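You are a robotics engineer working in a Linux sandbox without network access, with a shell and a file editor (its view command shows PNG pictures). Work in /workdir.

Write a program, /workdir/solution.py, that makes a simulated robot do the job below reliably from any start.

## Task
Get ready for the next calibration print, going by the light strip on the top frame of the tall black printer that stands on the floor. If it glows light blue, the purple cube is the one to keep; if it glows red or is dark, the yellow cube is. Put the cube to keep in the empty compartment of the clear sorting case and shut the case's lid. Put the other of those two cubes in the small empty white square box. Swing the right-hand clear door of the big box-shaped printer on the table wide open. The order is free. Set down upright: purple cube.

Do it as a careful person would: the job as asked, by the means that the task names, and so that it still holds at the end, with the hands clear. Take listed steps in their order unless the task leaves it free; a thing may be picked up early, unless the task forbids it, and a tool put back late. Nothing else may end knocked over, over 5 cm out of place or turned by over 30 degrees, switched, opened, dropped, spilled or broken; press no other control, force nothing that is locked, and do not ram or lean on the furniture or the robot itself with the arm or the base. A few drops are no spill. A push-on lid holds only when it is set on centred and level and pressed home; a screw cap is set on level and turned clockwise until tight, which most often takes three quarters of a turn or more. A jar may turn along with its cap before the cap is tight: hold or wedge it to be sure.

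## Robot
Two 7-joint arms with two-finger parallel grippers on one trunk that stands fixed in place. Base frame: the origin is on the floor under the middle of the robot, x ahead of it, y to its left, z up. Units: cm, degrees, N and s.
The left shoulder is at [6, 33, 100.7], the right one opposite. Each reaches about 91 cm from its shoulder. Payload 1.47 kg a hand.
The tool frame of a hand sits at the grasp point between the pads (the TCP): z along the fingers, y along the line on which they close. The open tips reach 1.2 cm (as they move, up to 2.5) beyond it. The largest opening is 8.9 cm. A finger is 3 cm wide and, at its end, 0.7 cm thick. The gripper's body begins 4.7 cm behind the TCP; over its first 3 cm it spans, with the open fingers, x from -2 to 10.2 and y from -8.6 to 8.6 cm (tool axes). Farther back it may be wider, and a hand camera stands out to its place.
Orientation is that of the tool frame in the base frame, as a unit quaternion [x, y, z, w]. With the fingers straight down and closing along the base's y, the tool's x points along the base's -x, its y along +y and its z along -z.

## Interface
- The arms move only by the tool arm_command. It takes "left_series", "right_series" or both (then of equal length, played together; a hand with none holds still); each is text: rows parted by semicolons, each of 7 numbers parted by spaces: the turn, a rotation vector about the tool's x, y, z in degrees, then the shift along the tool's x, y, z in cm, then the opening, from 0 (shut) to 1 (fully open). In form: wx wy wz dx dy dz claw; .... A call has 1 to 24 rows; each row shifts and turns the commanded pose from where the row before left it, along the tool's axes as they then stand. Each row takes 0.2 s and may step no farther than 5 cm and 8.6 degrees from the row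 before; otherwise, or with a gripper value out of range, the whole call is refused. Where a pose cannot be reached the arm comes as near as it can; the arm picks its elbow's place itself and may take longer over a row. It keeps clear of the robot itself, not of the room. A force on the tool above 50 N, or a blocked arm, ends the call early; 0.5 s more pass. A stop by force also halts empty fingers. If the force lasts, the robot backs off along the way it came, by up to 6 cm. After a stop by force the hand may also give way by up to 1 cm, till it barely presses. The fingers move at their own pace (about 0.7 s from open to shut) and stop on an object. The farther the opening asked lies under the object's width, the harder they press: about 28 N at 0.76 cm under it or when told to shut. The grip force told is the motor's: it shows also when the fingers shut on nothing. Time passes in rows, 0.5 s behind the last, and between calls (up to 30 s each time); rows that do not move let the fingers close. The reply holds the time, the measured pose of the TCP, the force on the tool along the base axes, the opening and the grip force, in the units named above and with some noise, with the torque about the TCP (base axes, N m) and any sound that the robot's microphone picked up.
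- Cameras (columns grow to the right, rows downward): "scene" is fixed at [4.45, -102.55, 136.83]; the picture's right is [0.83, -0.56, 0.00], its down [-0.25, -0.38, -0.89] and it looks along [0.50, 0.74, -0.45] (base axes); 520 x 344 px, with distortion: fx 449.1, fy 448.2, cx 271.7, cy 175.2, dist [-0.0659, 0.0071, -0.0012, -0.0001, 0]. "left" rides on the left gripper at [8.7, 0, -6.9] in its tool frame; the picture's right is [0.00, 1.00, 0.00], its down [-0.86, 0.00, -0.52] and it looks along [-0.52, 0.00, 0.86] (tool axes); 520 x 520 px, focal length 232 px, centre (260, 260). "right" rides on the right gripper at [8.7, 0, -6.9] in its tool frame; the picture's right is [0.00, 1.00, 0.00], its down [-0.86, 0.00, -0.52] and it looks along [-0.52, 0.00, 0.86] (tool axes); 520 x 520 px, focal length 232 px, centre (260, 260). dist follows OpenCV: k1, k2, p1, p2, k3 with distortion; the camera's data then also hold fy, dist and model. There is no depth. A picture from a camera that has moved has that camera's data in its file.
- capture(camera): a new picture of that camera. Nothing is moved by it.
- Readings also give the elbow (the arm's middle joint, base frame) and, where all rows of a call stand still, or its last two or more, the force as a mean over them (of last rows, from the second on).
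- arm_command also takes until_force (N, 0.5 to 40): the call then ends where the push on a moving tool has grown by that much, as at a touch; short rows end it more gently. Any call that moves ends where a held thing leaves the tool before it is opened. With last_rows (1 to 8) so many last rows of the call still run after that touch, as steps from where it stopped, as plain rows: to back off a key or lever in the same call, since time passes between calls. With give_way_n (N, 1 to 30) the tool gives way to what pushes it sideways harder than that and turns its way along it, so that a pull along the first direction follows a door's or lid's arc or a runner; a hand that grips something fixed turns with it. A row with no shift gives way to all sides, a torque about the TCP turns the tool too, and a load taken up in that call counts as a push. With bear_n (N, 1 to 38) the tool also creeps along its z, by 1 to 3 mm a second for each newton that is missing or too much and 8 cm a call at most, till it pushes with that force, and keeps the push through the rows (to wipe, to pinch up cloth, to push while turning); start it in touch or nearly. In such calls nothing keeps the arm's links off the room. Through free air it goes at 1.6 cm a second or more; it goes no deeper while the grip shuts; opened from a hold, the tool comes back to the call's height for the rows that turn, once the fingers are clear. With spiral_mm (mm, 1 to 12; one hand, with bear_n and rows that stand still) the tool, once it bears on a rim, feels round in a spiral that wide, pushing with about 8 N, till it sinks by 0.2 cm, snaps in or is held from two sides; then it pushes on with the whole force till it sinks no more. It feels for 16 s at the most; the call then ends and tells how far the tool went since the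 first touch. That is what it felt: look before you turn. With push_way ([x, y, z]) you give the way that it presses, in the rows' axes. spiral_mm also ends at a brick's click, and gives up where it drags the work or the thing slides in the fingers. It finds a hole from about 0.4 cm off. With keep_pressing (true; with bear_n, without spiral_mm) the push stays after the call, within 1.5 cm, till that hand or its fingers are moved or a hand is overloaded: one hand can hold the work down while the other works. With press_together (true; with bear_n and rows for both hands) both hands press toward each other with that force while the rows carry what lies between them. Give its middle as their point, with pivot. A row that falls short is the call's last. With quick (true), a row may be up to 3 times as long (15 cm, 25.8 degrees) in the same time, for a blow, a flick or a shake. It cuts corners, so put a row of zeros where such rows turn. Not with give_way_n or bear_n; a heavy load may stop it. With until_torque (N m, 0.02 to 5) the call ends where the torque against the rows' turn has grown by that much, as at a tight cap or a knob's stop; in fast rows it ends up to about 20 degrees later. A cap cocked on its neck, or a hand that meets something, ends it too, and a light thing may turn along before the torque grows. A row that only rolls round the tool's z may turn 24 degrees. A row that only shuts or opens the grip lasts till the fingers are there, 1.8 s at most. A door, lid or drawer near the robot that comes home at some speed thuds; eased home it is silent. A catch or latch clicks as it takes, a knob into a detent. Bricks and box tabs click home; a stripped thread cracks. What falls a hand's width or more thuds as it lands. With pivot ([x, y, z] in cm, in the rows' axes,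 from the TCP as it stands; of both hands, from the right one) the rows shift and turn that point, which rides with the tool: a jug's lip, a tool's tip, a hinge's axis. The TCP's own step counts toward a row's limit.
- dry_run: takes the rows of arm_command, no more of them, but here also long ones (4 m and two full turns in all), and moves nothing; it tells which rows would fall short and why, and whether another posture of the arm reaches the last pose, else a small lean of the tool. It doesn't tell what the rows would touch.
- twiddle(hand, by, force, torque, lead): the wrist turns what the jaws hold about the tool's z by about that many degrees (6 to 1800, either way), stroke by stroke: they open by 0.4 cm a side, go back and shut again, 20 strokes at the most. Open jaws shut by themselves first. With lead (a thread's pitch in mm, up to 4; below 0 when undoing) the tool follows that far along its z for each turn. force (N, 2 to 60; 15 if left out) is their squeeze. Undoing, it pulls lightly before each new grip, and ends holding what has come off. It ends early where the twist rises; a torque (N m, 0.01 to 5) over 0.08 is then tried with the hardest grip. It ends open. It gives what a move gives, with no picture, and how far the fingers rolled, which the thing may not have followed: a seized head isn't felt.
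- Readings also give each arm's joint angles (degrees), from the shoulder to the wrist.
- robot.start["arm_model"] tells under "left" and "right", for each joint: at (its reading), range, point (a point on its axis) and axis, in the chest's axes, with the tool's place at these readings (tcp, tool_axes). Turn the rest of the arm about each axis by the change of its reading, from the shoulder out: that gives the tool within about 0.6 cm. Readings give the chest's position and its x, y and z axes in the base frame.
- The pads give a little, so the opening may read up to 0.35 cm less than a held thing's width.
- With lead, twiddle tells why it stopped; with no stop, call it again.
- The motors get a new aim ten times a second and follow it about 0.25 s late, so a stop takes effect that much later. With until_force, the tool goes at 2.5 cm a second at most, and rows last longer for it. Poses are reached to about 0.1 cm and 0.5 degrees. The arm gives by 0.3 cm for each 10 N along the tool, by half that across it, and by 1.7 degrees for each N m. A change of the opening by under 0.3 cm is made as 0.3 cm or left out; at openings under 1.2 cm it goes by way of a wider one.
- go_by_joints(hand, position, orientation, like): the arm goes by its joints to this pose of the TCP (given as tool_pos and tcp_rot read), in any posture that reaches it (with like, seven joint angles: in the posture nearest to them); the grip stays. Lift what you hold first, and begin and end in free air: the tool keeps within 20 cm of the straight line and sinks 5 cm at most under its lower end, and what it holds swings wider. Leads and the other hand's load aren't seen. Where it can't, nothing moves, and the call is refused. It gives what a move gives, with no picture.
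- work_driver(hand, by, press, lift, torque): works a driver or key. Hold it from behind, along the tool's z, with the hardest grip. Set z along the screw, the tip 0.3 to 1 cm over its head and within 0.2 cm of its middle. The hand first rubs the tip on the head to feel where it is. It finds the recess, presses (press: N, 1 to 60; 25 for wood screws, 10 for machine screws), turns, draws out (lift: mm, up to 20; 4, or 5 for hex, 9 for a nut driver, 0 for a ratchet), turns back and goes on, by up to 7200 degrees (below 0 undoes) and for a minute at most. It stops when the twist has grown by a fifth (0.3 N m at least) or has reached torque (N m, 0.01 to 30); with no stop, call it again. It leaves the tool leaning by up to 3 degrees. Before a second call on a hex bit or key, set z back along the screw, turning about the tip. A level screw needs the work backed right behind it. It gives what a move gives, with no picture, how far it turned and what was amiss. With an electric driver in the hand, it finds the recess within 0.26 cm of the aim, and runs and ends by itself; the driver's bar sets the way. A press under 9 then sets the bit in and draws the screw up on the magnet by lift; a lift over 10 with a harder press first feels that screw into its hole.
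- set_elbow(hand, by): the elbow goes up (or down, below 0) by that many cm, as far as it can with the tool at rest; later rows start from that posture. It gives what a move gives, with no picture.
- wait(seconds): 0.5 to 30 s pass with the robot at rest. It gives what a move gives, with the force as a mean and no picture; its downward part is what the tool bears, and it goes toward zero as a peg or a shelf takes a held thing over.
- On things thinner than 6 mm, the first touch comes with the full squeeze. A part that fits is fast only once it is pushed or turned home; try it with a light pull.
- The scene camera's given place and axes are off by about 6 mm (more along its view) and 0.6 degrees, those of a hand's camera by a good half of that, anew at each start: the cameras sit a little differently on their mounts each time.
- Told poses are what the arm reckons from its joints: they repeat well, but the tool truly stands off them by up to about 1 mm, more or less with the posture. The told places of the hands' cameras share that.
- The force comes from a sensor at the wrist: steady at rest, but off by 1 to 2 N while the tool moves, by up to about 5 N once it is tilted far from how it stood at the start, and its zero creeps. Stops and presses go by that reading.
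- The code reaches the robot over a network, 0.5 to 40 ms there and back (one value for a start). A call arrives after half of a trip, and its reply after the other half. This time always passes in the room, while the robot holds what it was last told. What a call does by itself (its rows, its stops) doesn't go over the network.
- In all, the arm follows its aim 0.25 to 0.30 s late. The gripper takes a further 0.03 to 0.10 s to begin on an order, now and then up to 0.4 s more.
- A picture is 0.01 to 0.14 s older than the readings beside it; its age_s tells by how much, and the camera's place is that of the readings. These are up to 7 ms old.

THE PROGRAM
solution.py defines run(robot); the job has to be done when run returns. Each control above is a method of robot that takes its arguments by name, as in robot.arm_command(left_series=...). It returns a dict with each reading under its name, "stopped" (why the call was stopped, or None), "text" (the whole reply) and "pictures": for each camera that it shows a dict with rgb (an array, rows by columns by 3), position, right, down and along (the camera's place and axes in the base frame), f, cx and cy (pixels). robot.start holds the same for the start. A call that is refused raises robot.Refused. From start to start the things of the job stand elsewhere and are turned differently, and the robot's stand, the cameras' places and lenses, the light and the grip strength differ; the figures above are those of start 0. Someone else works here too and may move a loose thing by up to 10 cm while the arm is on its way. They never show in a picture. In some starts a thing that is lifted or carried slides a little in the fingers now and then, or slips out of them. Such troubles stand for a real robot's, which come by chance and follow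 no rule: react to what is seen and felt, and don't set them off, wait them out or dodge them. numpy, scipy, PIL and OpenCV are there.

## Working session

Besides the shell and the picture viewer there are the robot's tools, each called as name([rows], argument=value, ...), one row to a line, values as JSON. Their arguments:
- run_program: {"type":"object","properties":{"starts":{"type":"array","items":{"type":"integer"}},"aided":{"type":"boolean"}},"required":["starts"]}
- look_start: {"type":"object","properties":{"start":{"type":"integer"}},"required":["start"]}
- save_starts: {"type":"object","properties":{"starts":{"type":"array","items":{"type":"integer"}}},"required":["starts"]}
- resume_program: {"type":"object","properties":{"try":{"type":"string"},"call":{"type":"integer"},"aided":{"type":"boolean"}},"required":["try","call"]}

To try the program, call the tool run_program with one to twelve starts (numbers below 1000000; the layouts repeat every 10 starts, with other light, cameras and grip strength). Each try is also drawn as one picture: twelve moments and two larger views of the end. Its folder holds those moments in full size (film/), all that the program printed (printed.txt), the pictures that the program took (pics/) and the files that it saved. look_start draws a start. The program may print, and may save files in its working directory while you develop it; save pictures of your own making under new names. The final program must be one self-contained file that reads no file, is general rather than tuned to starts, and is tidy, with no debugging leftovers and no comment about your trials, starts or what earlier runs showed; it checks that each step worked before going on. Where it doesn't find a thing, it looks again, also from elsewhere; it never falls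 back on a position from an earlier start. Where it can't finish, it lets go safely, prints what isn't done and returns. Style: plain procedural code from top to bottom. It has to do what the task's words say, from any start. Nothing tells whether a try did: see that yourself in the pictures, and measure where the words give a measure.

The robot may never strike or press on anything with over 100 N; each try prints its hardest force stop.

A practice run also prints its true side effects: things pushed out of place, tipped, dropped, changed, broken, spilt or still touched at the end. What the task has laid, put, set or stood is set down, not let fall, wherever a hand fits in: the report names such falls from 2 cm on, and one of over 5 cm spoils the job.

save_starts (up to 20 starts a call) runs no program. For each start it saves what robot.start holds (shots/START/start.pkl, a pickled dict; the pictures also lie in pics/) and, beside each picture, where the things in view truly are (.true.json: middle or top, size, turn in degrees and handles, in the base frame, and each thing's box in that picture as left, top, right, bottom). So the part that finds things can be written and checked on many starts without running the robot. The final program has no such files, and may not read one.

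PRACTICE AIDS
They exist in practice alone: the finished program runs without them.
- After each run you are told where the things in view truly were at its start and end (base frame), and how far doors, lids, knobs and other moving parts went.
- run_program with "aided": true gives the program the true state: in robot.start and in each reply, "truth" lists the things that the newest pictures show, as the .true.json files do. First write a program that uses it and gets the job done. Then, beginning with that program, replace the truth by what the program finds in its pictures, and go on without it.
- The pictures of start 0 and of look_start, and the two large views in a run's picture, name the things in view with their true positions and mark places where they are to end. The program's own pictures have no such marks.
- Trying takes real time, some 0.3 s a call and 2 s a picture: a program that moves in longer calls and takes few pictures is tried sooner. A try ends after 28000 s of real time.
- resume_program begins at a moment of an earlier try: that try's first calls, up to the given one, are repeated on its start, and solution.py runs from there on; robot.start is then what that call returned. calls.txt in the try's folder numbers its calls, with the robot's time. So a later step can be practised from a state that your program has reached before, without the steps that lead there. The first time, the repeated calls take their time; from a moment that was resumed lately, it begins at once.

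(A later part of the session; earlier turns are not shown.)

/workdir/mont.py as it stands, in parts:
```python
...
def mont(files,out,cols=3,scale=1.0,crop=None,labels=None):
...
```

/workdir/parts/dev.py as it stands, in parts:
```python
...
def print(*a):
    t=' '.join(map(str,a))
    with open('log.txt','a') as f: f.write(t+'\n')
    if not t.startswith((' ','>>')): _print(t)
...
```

run_program(starts=[200,201,202,203,204,205,206,207,208,209])

```text
start 200: the program ran to its end; ended at 243 s after 128 calls; force stops 0; side effects: none; picture: runs/027_start200/film.png
truly, at the start (base frame, cm): test cube middle [63.4, -29.2, 73.1], turned -94.0 degrees; sorting case compartment top [67.5, -50.8, 72.3], turned -114.0 degrees; sorting case lid middle [75.4, -51.6, 81.0], turned to 100.0 degrees (shut 0.0, open 170.0); test cube middle [67.0, -32.4, 73.0], turned -3.0 degrees; mould box middle [86.3, -32.1, 73.8], turned -116.0 degrees; cube printer right door middle [54.1, -1.0, 103.7], turned to 0.0 degrees (shut 0.0, open 120.0); delta printer plug middle [49.0, -66.6, 115.9], turned -150.0 degrees; hanging socket bar middle [50.5, -69.0, 124.5], turned -150.0 degrees; cube printer left door middle [54.1, 27.7, 103.7], turned to 0.0 degrees (shut 0.0, open 120.0)
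truly, at the end (base frame, cm): test cube middle [64.2, -49.4, 73.3], turned -115.0 degrees; sorting case compartment top [67.3, -50.7, 72.3], turned -115.0 degrees; sorting case lid middle [68.1, -48.3, 74.5], turned to 0.9 degrees (shut 0.0, open 170.0); test cube middle [86.1, -32.0, 73.4], turned -15.0 degrees; mould box middle [86.3, -32.1, 73.8], turned -116.0 degrees; cube printer right door middle [38.9, -23.3, 103.7], turned to 115.8 degrees (shut 0.0, open 120.0); cube printer left door middle [54.1, 27.7, 103.7], turned to 0.0 degrees (shut 0.0, open 120.0); hanging socket bar middle [50.5, -69.0, 124.5], turned -150.0 degrees; delta printer plug middle [49.0, -66.6, 115.9], turned -150.0 degrees
truly, parts that move: sorting case lid turns from 0 (shut) to 170 (open) degrees: 100 at the start, 0.7 to 100 on the way, 0.9 at the end; cube printer right door turns from 0 (shut) to 120 (open) degrees: 0 at the start, 0 to 115.8 on the way, 115.8 at the end; cube printer left door turns from 0 (shut) to 120 (open) degrees: 0 at the start, 0 to 0 on the way, 0 at the end; cube printer bed slides from -40 (shut) to 340 (open) mm: 0.1 at the start, 0.1 to 0.1 on the way, 0.1 at the end
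The light strip is light blue, so the purple cube is the one to keep.
The job is done.

start 201: the program ran to its end; ended at 250 s after 130 calls; force stops 0; side effects: none; picture: runs/027_start201/film.png
truly, at the start (base frame, cm): test cube middle [76.2, -31.6, 73.1], turned -34.0 degrees; sorting case compartment top [72.5, -50.8, 72.3], turned -114.0 degrees; sorting case lid middle [80.4, -51.6, 81.0], turned to 100.0 degrees (shut 0.0, open 170.0); test cube middle [67.7, -25.4, 73.0], turned 6.0 degrees; mould box middle [87.8, -25.6, 73.8], turned 157.0 degrees; cube printer right door middle [59.1, -1.0, 103.7], turned to 0.0 degrees (shut 0.0, open 120.0); cube printer left door middle [59.1, 27.7, 103.7], turned to 0.0 degrees (shut 0.0, open 120.0)
truly, at the end (base frame, cm): test cube middle [69.8, -49.0, 73.3], turned -24.0 degrees; sorting case compartment top [72.5, -50.8, 72.3], turned -114.0 degrees; sorting case lid middle [73.3, -48.4, 74.5], turned to 0.9 degrees (shut 0.0, open 170.0); test cube middle [88.1, -25.5, 73.4], turned -60.0 degrees; mould box middle [87.8, -25.6, 73.8], turned 157.0 degrees; cube printer right door middle [44.0, -23.6, 103.7], turned to 116.8 degrees (shut 0.0, open 120.0); cube printer left door middle [59.1, 27.7, 103.7], turned to 0.0 degrees (shut 0.0, open 120.0); delta printer plug middle [54.0, -66.6, 115.9], turned -150.0 degrees; hanging socket bar middle [55.5, -69.0, 124.5], turned -150.0 degrees
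truly, parts that move: sorting case lid turns from 0 (shut) to 170 (open) degrees: 100 at the start, 0.7 to 100 on the way, 0.9 at the end; cube printer right door turns from 0 (shut) to 120 (open) degrees: 0 at the start, 0 to 116.8 on the way, 116.8 at the end; cube printer left door turns from 0 (shut) to 120 (open) degrees: 0 at the start, 0 to 0 on the way, 0 at the end; cube printer bed slides from -40 (shut) to 340 (open) mm: 0.1 at the start, 0.1 to 0.1 on the way, 0.1 at the end
The light strip is light blue, so the purple cube is the one to keep.
The job is done.

start 202: the program ran to its end; ended at 277 s after 153 calls; force stops 0; side effects: none; picture: runs/027_start202/film.png
truly, at the start (base frame, cm): test cube middle [58.6, 52.7, 73.1], turned 7.0 degrees; sorting case compartment top [73.0, 43.7, 72.3], turned -69.0 degrees; sorting case lid middle [79.2, 48.7, 81.0], turned to 100.0 degrees (shut 0.0, open 170.0); test cube middle [53.6, 62.7, 73.0], turned -168.0 degrees; mould box middle [69.1, 72.3, 73.8], turned 166.0 degrees; cube printer right door middle [28.3, 69.4, 103.7], turned to 0.0 degrees (shut 0.0, open 120.0); delta printer plug middle [71.1, 19.5, 115.9], turned -105.0 degrees
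truly, at the end (base frame, cm): test cube middle [69.8, 42.3, 73.3], turned 20.0 degrees; sorting case compartment top [72.9, 43.6, 72.3], turned -69.0 degrees; sorting case lid middle [71.7, 45.8, 74.5], turned to 0.8 degrees (shut 0.0, open 170.0); test cube middle [68.9, 72.2, 73.4], turned 165.0 degrees; mould box middle [69.1, 72.3, 73.8], turned 166.0 degrees; cube printer right door middle [33.3, 42.9, 103.7], turned to 115.4 degrees (shut 0.0, open 120.0); cube printer left door middle [8.0, 89.7, 103.7], turned to 0.0 degrees (shut 0.0, open 120.0); printer manual middle [74.3, -41.7, 95.3], turned -33.0 degrees
truly, parts that move: sorting case lid turns from 0 (shut) to 170 (open) degrees: 100 at the start, 0.6 to 100 on the way, 0.8 at the end; cube printer right door turns from 0 (shut) to 120 (open) degrees: 0 at the start, 0 to 115.4 on the way, 115.4 at the end; cube printer left door turns from 0 (shut) to 120 (open) degrees: 0 at the start, 0 to 0 on the way, 0 at the end; cube printer bed slides from -40 (shut) to 340 (open) mm: 0.1 at the start, 0.1 to 0.1 on the way, 0.1 at the end
The light strip is light blue, so the purple cube is the one to keep.
The job is done.

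start 203: the program ran to its end; ended at 284 s after 156 calls; force stops 0; side effects: none; picture: runs/027_start203/film.png
truly, at the start (base frame, cm): test cube middle [68.0, -37.9, 73.1], turned 52.0 degrees; sorting case compartment top [57.5, -55.8, 72.3], turned -114.0 degrees; sorting case lid middle [65.4, -56.6, 81.0], turned to 100.0 degrees (shut 0.0, open 170.0); test cube middle [68.9, -31.7, 73.0], turned -30.0 degrees; mould box middle [77.2, -37.2, 73.8], turned 20.0 degrees; cube printer right door middle [44.1, -6.0, 103.7], turned to 0.0 degrees (shut 0.0, open 120.0); cube printer left door middle [44.1, 22.7, 103.7], turned to 0.0 degrees (shut 0.0, open 120.0)
truly, at the end (base frame, cm): test cube middle [54.3, -54.3, 73.3], turned 67.0 degrees; sorting case compartment top [57.3, -55.7, 72.3], turned -114.0 degrees; sorting case lid middle [58.1, -53.3, 74.5], turned to 0.9 degrees (shut 0.0, open 170.0); test cube middle [77.0, -37.2, 73.4], turned -15.0 degrees; mould box middle [77.2, -37.2, 73.8], turned 20.0 degrees; cube printer right door middle [28.9, -28.3, 103.7], turned to 115.6 degrees (shut 0.0, open 120.0); hanging socket bar middle [40.5, -74.0, 124.5], turned -150.0 degrees; delta printer plug middle [39.0, -71.6, 115.9], turned -150.0 degrees; cube printer left door middle [44.1, 22.7, 103.7], turned to 0.0 degrees (shut 0.0, open 120.0)
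truly, parts that move: sorting case lid turns from 0 (shut) to 170 (open) degrees: 100 at the start, 0.6 to 100 on the way, 0.9 at the end; cube printer right door turns from 0 (shut) to 120 (open) degrees: 0 at the start, 0 to 115.6 on the way, 115.6 at the end; cube printer left door turns from 0 (shut) to 120 (open) degrees: 0 at the start, 0 to 0 on the way, 0 at the end; cube printer print head slides from 0 (shut) to 360 (open) mm: -0 at the start, -0 to -0 on the way, -0 at the end; cube printer bed slides from -40 (shut) to 340 (open) mm: 0.1 at the start, 0.1 to 0.1 on the way, 0.1 at the end
The light strip is light blue, so the purple cube is the one to keep.
The job is done.

start 204: the program ran to its end; ended at 247 s after 133 calls; force stops 0; side effects: none; picture: runs/027_start204/film.png
truly, at the start (base frame, cm): test cube middle [63.3, -27.1, 73.1], turned -122.0 degrees; sorting case compartment top [67.5, -45.8, 72.3], turned -114.0 degrees; sorting case lid middle [75.4, -46.6, 81.0], turned to 100.0 degrees (shut 0.0, open 170.0); test cube middle [68.2, -19.7, 73.0], turned -150.0 degrees; mould box middle [85.9, -23.0, 73.8], turned 87.0 degrees; cube printer right door middle [54.1, 4.1, 103.7], turned to 0.0 degrees (shut 0.0, open 120.0); cube printer left door middle [54.1, 32.7, 103.7], turned to 0.0 degrees (shut 0.0, open 120.0); delta printer plug middle [49.0, -61.6, 115.9], turned -150.0 degrees; hanging socket bar middle [50.5, -64.0, 124.5], turned -150.0 degrees
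truly, at the end (base frame, cm): test cube middle [64.7, -44.6, 73.3], turned -114.0 degrees; sorting case compartment top [67.5, -45.8, 72.3], turned -114.0 degrees; sorting case lid middle [68.3, -43.4, 74.5], turned to 0.9 degrees (shut 0.0, open 170.0); test cube middle [86.5, -23.0, 73.4], turned -165.0 degrees; mould box middle [85.9, -23.0, 73.8], turned 87.0 degrees; cube printer right door middle [38.9, -18.4, 103.7], turned to 116.2 degrees (shut 0.0, open 120.0); hanging socket bar middle [50.5, -64.0, 124.5], turned -150.0 degrees; cube printer left door middle [54.1, 32.7, 103.7], turned to 0.0 degrees (shut 0.0, open 120.0); delta printer plug middle [49.0, -61.6, 115.9], turned -150.0 degrees
truly, parts that move: sorting case lid turns from 0 (shut) to 170 (open) degrees: 100 at the start, 0.6 to 100 on the way, 0.9 at the end; cube printer right door turns from 0 (shut) to 120 (open) degrees: 0 at the start, 0 to 116.2 on the way, 116.2 at the end; cube printer left door turns from 0 (shut) to 120 (open) degrees: 0 at the start, 0 to 0 on the way, 0 at the end; cube printer bed slides from -40 (shut) to 340 (open) mm: 0.1 at the start, 0.1 to 0.1 on the way, 0.1 at the end
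The light strip is light blue, so the purple cube is the one to keep.
The job is done.

start 205: the program ran to its end; ended at 326 s after 169 calls; force stops 0; side effects: none; picture: runs/027_start205/film.png
truly, at the start (base frame, cm): test cube middle [79.2, -22.2, 73.1], turned -26.0 degrees; sorting case compartment top [72.5, -50.8, 72.3], turned -114.0 degrees; sorting case lid middle [80.4, -51.6, 81.0], turned to 100.0 degrees (shut 0.0, open 170.0); test cube middle [84.6, -23.8, 73.0], turned 124.0 degrees; mould box middle [91.9, -34.5, 73.8], turned -98.0 degrees; cube printer right door middle [59.1, -1.0, 103.7], turned to 0.0 degrees (shut 0.0, open 120.0); cube printer left door middle [59.1, 27.7, 103.7], turned to 0.0 degrees (shut 0.0, open 120.0)
truly, at the end (base frame, cm): test cube middle [70.0, -49.1, 73.3], turned -24.0 degrees; sorting case lid middle [73.4, -48.4, 74.5], turned to 0.9 degrees (shut 0.0, open 170.0); test cube middle [91.9, -34.6, 73.4], turned 74.0 degrees; mould box middle [91.9, -34.5, 73.8], turned -98.0 degrees; cube printer right door middle [43.3, -21.9, 103.7], turned to 110.5 degrees (shut 0.0, open 120.0); delta printer plug middle [54.0, -66.6, 115.9], turned -150.0 degrees; hanging socket bar middle [55.5, -69.0, 124.5], turned -150.0 degrees
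truly, parts that move: sorting case lid turns from 0 (shut) to 170 (open) degrees: 100 at the start, 0.6 to 100 on the way, 0.9 at the end; cube printer right door turns from 0 (shut) to 120 (open) degrees: 0 at the start, 0 to 110.5 on the way, 110.5 at the end; cube printer left door turns from 0 (shut) to 120 (open) degrees: 0 at the start, 0 to 0 on the way, 0 at the end; cube printer print head slides from 0 (shut) to 360 (open) mm: -0 at the start, -0 to -0 on the way, -0 at the end; cube printer bed slides from -40 (shut) to 340 (open) mm: 0.1 at the start, 0.1 to 0.1 on the way, 0.1 at the end
The light strip is light blue, so the purple cube is the one to keep.
The job is done.

start 206: the program ran to its end; ended at 252 s after 133 calls; force stops 0; side effects: none; picture: runs/027_start206/film.png
truly, at the start (base frame, cm): test cube middle [61.3, -27.2, 73.1], turned -112.0 degrees; sorting case compartment top [67.5, -45.8, 72.3], turned -114.0 degrees; sorting case lid middle [75.4, -46.6, 81.0], turned to 100.0 degrees (shut 0.0, open 170.0); test cube middle [80.1, -27.2, 73.0], turned -18.0 degrees; mould box middle [84.1, -19.9, 73.8], turned 96.0 degrees; cube printer right door middle [54.1, 4.1, 103.7], turned to 0.0 degrees (shut 0.0, open 120.0); cube printer left door middle [54.1, 32.7, 103.7], turned to 0.0 degrees (shut 0.0, open 120.0); delta printer plug middle [49.0, -61.6, 115.9], turned -150.0 degrees; hanging socket bar middle [50.5, -64.0, 124.5], turned -150.0 degrees
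truly, at the end (base frame, cm): test cube middle [64.5, -44.4, 73.3], turned -114.0 degrees; sorting case compartment top [67.5, -45.7, 72.3], turned -114.0 degrees; sorting case lid middle [68.3, -43.4, 74.5], turned to 0.9 degrees (shut 0.0, open 170.0); test cube middle [84.0, -20.0, 73.4], turned -46.0 degrees; mould box middle [84.1, -19.9, 73.8], turned 95.0 degrees; cube printer right door middle [39.0, -18.5, 103.7], turned to 116.5 degrees (shut 0.0, open 120.0); hanging socket bar middle [50.5, -64.0, 124.5], turned -150.0 degrees; cube printer left door middle [54.1, 32.7, 103.7], turned to 0.0 degrees (shut 0.0, open 120.0); delta printer plug middle [49.0, -61.6, 115.9], turned -150.0 degrees
truly, parts that move: sorting case lid turns from 0 (shut) to 170 (open) degrees: 100 at the start, 0.6 to 100 on the way, 0.9 at the end; cube printer right door turns from 0 (shut) to 120 (open) degrees: 0 at the start, 0 to 116.5 on the way, 116.5 at the end; cube printer left door turns from 0 (shut) to 120 (open) degrees: 0 at the start, 0 to 0 on the way, 0 at the end; cube printer bed slides from -40 (shut) to 340 (open) mm: 0.1 at the start, 0.1 to 0.1 on the way, 0.1 at the end; cube printer print head slides from 0 (shut) to 360 (open) mm: -0 at the start, -0 to -0 on the way, -0 at the end
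The light strip is light blue, so the purple cube is the one to keep.
The job is done.

start 207: the program ran to its end; ended at 261 s after 139 calls; force stops 0; side effects: none; picture: runs/027_start207/film.png
truly, at the start (base frame, cm): test cube middle [71.5, -27.0, 73.1], turned -154.0 degrees; sorting case compartment top [67.5, -45.8, 72.3], turned -114.0 degrees; sorting case lid middle [75.4, -46.6, 81.0], turned to 100.0 degrees (shut 0.0, open 170.0); test cube middle [66.4, -25.5, 73.0], turned -76.0 degrees; mould box middle [86.9, -25.8, 73.8], turned 26.0 degrees; cube printer right door middle [54.1, 4.0, 103.7], turned to 0.0 degrees (shut 0.0, open 120.0); cube printer left door middle [54.1, 32.7, 103.7], turned to 0.0 degrees (shut 0.0, open 120.0); delta printer plug middle [49.0, -61.6, 115.9], turned -150.0 degrees; hanging socket bar middle [50.5, -64.0, 124.5], turned -150.0 degrees
truly, at the end (base frame, cm): test cube middle [64.9, -43.8, 73.3], turned 157.0 degrees; sorting case compartment top [67.5, -45.6, 72.3], turned -114.0 degrees; sorting case lid middle [68.3, -43.2, 74.5], turned to 0.9 degrees (shut 0.0, open 170.0); test cube middle [86.8, -25.9, 73.4], turned -60.0 degrees; mould box middle [86.9, -25.8, 73.8], turned 26.0 degrees; cube printer right door middle [38.8, -18.2, 103.7], turned to 115.2 degrees (shut 0.0, open 120.0); hanging socket bar middle [50.5, -64.0, 124.5], turned -150.0 degrees; delta printer plug middle [49.0, -61.6, 115.9], turned -150.0 degrees; cube printer left door middle [54.1, 32.7, 103.7], turned to 0.0 degrees (shut 0.0, open 120.0)
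truly, parts that move: sorting case lid turns from 0 (shut) to 170 (open) degrees: 100 at the start, 0.5 to 100 on the way, 0.9 at the end; cube printer right door turns from 0 (shut) to 120 (open) degrees: 0 at the start, 0 to 115.2 on the way, 115.2 at the end; cube printer left door turns from 0 (shut) to 120 (open) degrees: 0 at the start, 0 to 0 on the way, 0 at the end; cube printer print head slides from 0 (shut) to 360 (open) mm: -0 at the start, -0 to -0 on the way, -0 at the end; cube printer bed slides from -40 (shut) to 340 (open) mm: 0.1 at the start, 0.1 to 0.1 on the way, 0.1 at the end
The light strip is light blue, so the purple cube is the one to keep.
The job is done.

start 208: the program ran to its end; ended at 460 s after 260 calls; force stops 0; side effects: none; picture: runs/027_start208/film.png
truly, at the start (base frame, cm): test cube middle [69.2, -26.9, 73.1], turned 76.0 degrees; sorting case compartment top [67.5, -45.8, 72.3], turned -114.0 degrees; sorting case lid middle [75.4, -46.6, 81.0], turned to 100.0 degrees (shut 0.0, open 170.0); test cube middle [64.4, -26.2, 73.0], turned 58.0 degrees; mould box middle [87.7, -22.7, 73.8], turned 115.0 degrees; cube printer right door middle [54.1, 4.0, 103.7], turned to 0.0 degrees (shut 0.0, open 120.0); delta printer plug middle [49.0, -61.6, 115.9], turned -150.0 degrees; hanging socket bar middle [50.5, -64.0, 124.5], turned -150.0 degrees; cube printer left door middle [54.1, 32.7, 103.7], turned to 0.0 degrees (shut 0.0, open 120.0)
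truly, at the end (base frame, cm): test cube middle [64.3, -44.4, 73.3], turned 67.0 degrees; sorting case compartment top [67.2, -45.7, 72.3], turned -115.0 degrees; sorting case lid middle [68.0, -43.3, 74.5], turned to 0.9 degrees (shut 0.0, open 170.0); test cube middle [87.8, -22.8, 73.4], turned 15.0 degrees; mould box middle [87.7, -22.7, 73.8], turned 115.0 degrees; cube printer right door middle [38.8, -18.1, 103.7], turned to 115.1 degrees (shut 0.0, open 120.0); hanging socket bar middle [50.5, -64.0, 124.5], turned -150.0 degrees; delta printer plug middle [49.0, -61.6, 115.9], turned -150.0 degrees; cube printer left door middle [54.1, 32.7, 103.7], turned to 0.0 degrees (shut 0.0, open 120.0)
truly, parts that move: sorting case lid turns from 0 (shut) to 170 (open) degrees: 100 at the start, 0.6 to 100.1 on the way, 0.9 at the end; cube printer right door turns from 0 (shut) to 120 (open) degrees: 0 at the start, 0 to 115.1 on the way, 115.1 at the end; cube printer left door turns from 0 (shut) to 120 (open) degrees: 0 at the start, 0 to 0 on the way, 0 at the end; cube printer bed slides from -40 (shut) to 340 (open) mm: 0.1 at the start, 0.1 to 0.1 on the way, 0.1 at the end
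The light strip is light blue, so the purple cube is the one to keep.
The job is done.

start 209: the program ran to its end; ended at 330 s after 177 calls; force stops 0; side effects: none; picture: runs/027_start209/film.png
truly, at the start (base frame, cm): test cube middle [61.2, -32.1, 73.1], turned 33.0 degrees; sorting case compartment top [67.5, -50.8, 72.3], turned -114.0 degrees; sorting case lid middle [75.4, -51.6, 81.0], turned to 100.0 degrees (shut 0.0, open 170.0); test cube middle [68.9, -24.2, 73.0], turned -33.0 degrees; mould box middle [83.8, -30.1, 73.8], turned 177.0 degrees; cube printer right door middle [54.1, -1.0, 103.7], turned to 0.0 degrees (shut 0.0, open 120.0); cube printer left door middle [54.1, 27.7, 103.7], turned to 0.0 degrees (shut 0.0, open 120.0)
truly, at the end (base frame, cm): test cube middle [64.4, -49.3, 73.3], turned 66.0 degrees; sorting case compartment top [67.4, -50.8, 72.3], turned -115.0 degrees; sorting case lid middle [68.2, -48.4, 74.5], turned to 0.9 degrees (shut 0.0, open 170.0); test cube middle [85.0, -28.8, 73.4], turned -44.0 degrees; mould box middle [83.8, -30.1, 73.8], turned 177.0 degrees; cube printer right door middle [38.9, -23.4, 103.7], turned to 116.1 degrees (shut 0.0, open 120.0); cube printer left door middle [54.1, 27.7, 103.7], turned to 0.0 degrees (shut 0.0, open 120.0); delta printer plug middle [49.0, -66.6, 115.9], turned -150.0 degrees; hanging socket bar middle [50.5, -69.0, 124.5], turned -150.0 degrees
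truly, parts that move: sorting case lid turns from 0 (shut) to 170 (open) degrees: 100 at the start, 0.6 to 100 on the way, 0.9 at the end; cube printer right door turns from 0 (shut) to 120 (open) degrees: 0 at the start, 0 to 116.1 on the way, 116.1 at the end; cube printer left door turns from 0 (shut) to 120 (open) degrees: 0 at the start, 0 to 0 on the way, 0 at the end; cube printer bed slides from -40 (shut) to 340 (open) mm: 0.1 at the start, 0.1 to 0.1 on the way, 0.1 at the end
The light strip is light blue, so the purple cube is the one to keep.
The job is done.
```

```bash
cd /workdir && cmp solution.py final_v1.py && for k in 200 201 202 203 204 205 206 207 208 209; do echo "== $k: $(wc -l < runs/027_start$k/calls.txt) calls; pics $(ls runs/027_start$k/pics/*.png | wc -l)"; grep -n -i "left the tool\|thud\|click\|blocked\|refus" runs/027_start$k/calls.txt | cut -c1-220; done; ls runs/027_start205; tail -45 runs/027_start205/calls.txt | cut -c1-200
```

```text
== 200: 128 calls; pics 14
== 201: 130 calls; pics 14
== 202: 153 calls; pics 16
== 203: 156 calls; pics 16
== 204: 133 calls; pics 14
== 205: 169 calls; pics 19
== 206: 133 calls; pics 14
== 207: 139 calls; pics 14
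== 208: 260 calls; pics 35
== 209: 177 calls; pics 24
calls.txt
film
film.png
pics
printed.txt
solution.py
125 246.7 s arm_command
126 249.4 s arm_command
127 251.5 s arm_command
128 253.0 s arm_command
129 254.4 s arm_command
130 255.7 s arm_command
131 257.1 s arm_command
132 258.3 s arm_command
133 260.4 s arm_command
134 260.4 s capture
135 264.0 s arm_command
136 274.6 s go_by_joints
137 276.0 s go_by_joints
138 277.4 s go_by_joints
139 278.8 s go_by_joints
140 282.5 s arm_command
141 282.5 s capture
142 283.3 s arm_command
143 285.9 s arm_command
144 288.2 s arm_command
145 289.7 s arm_command
146 291.1 s arm_command
147 292.4 s arm_command
148 293.8 s arm_command
149 295.1 s arm_command
150 296.5 s arm_command
151 297.9 s arm_command
152 299.2 s arm_command
153 300.6 s arm_command
154 302.0 s arm_command
155 303.3 s arm_command
156 304.7 s arm_command
157 306.2 s arm_command
158 307.3 s arm_command
159 309.5 s arm_command
160 309.5 s capture
161 313.7 s arm_command
162 318.0 s arm_command
163 319.6 s go_by_joints
164 320.7 s go_by_joints
165 321.7 s go_by_joints
166 322.9 s go_by_joints
167 324.1 s go_by_joints
168 325.2 s go_by_joints
169 326.3 s go_by_joints
```

View /workdir/runs/027_start205/film.png

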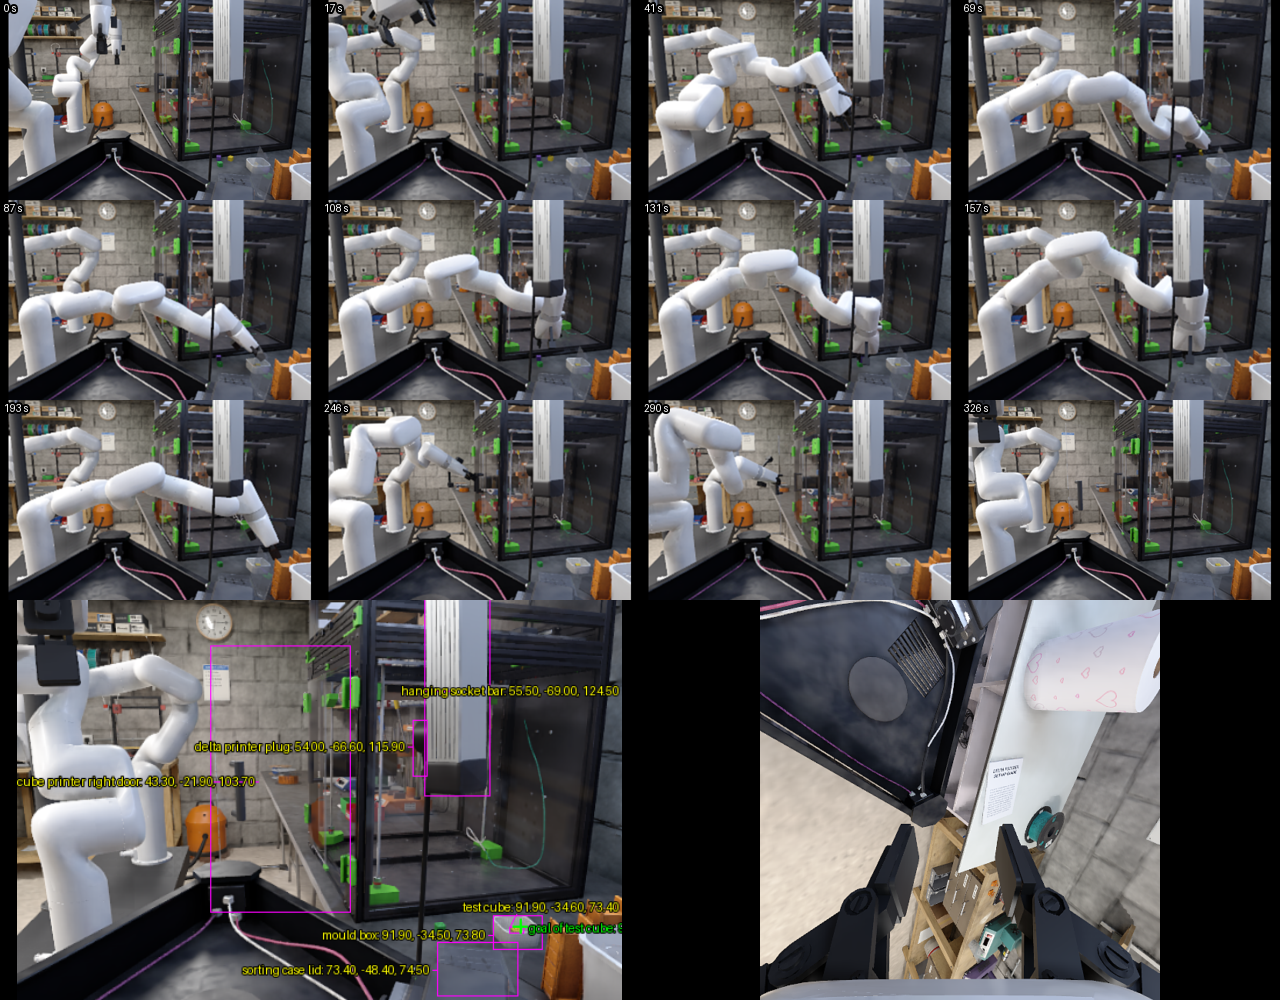

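View /workdir/runs/027_start208/film.png

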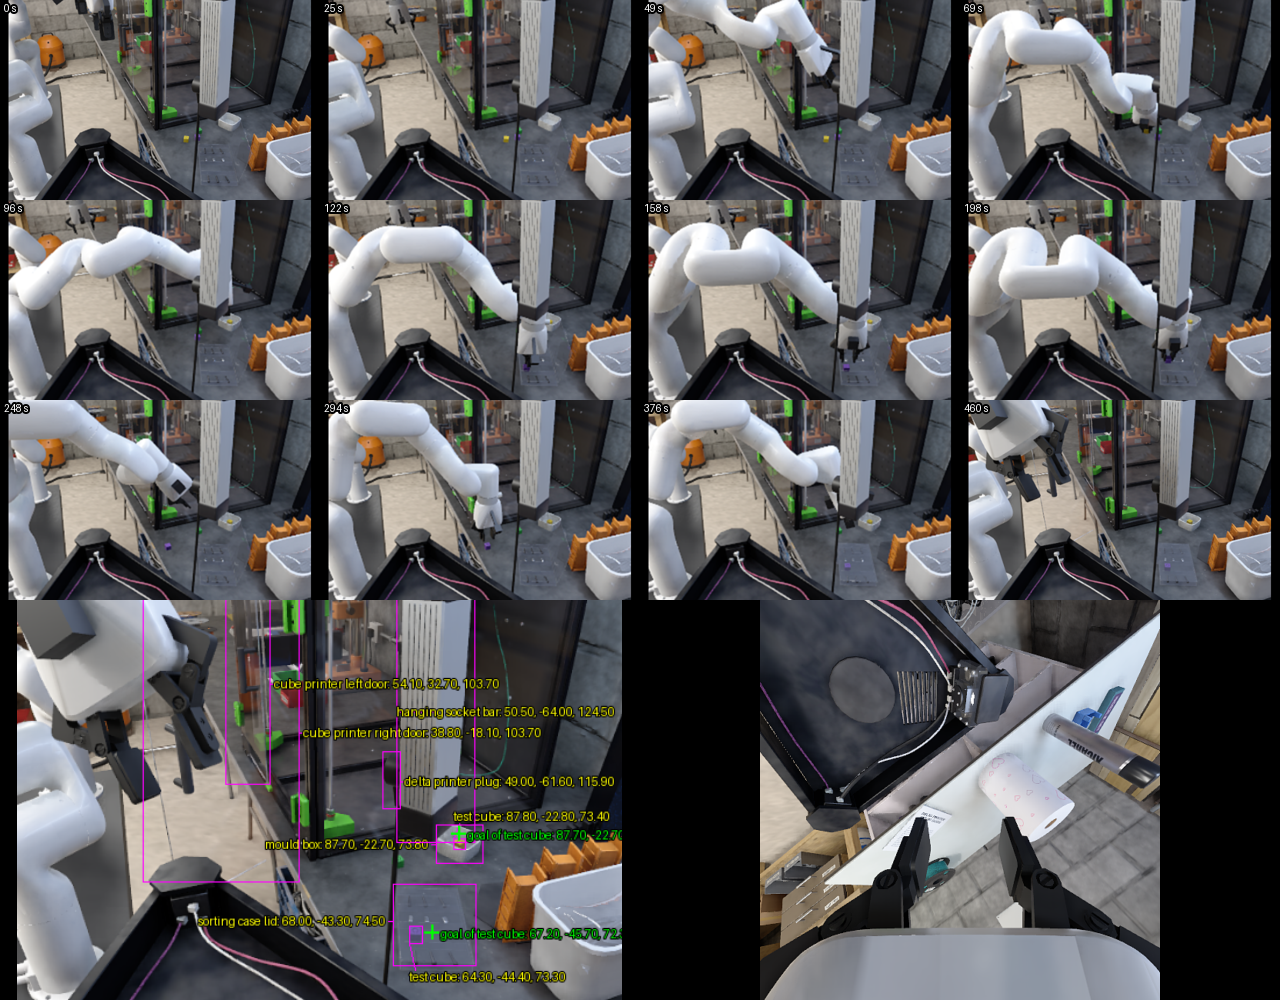

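```bash
cd /workdir && cat mont.py | head -30; ls runs/027_start208/pics | grep png | tr '\n' ' '; echo; ls runs/027_start209/pics | grep png | tr '\n' ' '; echo; cat runs/027_start208/printed.txt; grep -v "arm_command$\|go_by_joints$" runs/027_start208/calls.txt | tr '\n' ';'
```

```text
import sys,cv2,numpy as np
def mont(files,out,cols=3,scale=1.0,crop=None,labels=None):
    ims=[]
    for k,f in enumerate(files):
        im=cv2.imread(f) if isinstance(f,str) else f
        if crop: im=im[crop[1]:crop[3],crop[0]:crop[2]]
        im=cv2.resize(im,None,fx=scale,fy=scale,interpolation=cv2.INTER_CUBIC if scale>1 else cv2.INTER_AREA)
        if labels: cv2.putText(im,str(labels[k]),(4,16),0,0.55,(0,255,255),2)
        ims.append(im)
    h=max(i.shape[0] for i in ims);w=max(i.shape[1] for i in ims)
    rows=(len(ims)+cols-1)//cols
    M=np.zeros((rows*h,cols*w,3),np.uint8)
    for k,i in enumerate(ims):
        M[k//cols*h:k//cols*h+i.shape[0],k%cols*w:k%cols*w+i.shape[1]]=i
    cv2.imwrite(out,M)
000_left.png 000_right.png 000_scene.png 018_right.png 030_right.png 043_right.png 055_right.png 063_right.png 073_right.png 083_right.png 090_right.png 094_right.png 098_right.png 105_right.png 110_right.png 116_right.png 124_right.png 127_right.png 132_right.png 138_right.png 156_right.png 160_right.png 164_right.png 170_right.png 174_right.png 183_right.png 199_right.png 207_right.png 217_right.png 224_right.png 231_right.png 257_right.png 269_right.png 276_right.png 296_right.png 
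000_left.png 000_right.png 000_scene.png 022_right.png 030_right.png 039_right.png 049_right.png 056_right.png 059_right.png 065_right.png 068_right.png 082_right.png 084_right.png 090_right.png 092_right.png 101_right.png 112_right.png 120_right.png 128_right.png 138_right.png 146_right.png 153_right.png 178_right.png 204_right.png 
The light strip is light blue, so the purple cube is the one to keep.
The job is done.
15 20.9 s capture;24 36.8 s capture;34 58.4 s capture;43 75.7 s capture;50 87.2 s capture;57 102.4 s capture;65 117.8 s capture;71 125.1 s capture;74 130.8 s capture;78 135.4 s capture;84 144.0 s capture;88 148.0 s capture;93 158.0 s capture;100 167.3 s capture;103 172.4 s capture;107 178.3 s capture;112 187.9 s capture;128 216.7 s capture;131 223.2 s capture;135 227.2 s capture;140 234.9 s capture;144 242.2 s capture;152 253.5 s capture;166 279.2 s capture;173 294.2 s capture;182 310.9 s capture;189 321.1 s capture;195 335.7 s capture;219 393.2 s capture;230 409.1 s capture;236 427.1 s capture;255 453.7 s capture;
```

```bash
cd /workdir && python - <<'E'
from mont import mont
import glob
f=sorted(glob.glob('runs/027_start208/pics/*_right.png'))
lab=[x.split('/')[-1][:3] for x in f]
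print(lab)
mont(f[6:18],'v/a208.png',cols=4,scale=0.75,labels=lab[6:18])
mont(f[18:30],'v/b208.png',cols=4,scale=0.75,labels=lab[18:30])
f=sorted(glob.glob('runs/027_start209/pics/*_right.png'))
lab=[x.split('/')[-1][:3] for x in f]
mont(f[3:19],'v/a209.png',cols=4,scale=0.65,labels=lab[3:19])
E
```

```text
['000', '018', '030', '043', '055', '063', '073', '083', '090', '094', '098', '105', '110', '116', '124', '127', '132', '138', '156', '160', '164', '170', '174', '183', '199', '207', '217', '224', '231', '257', '269', '276', '296']
```

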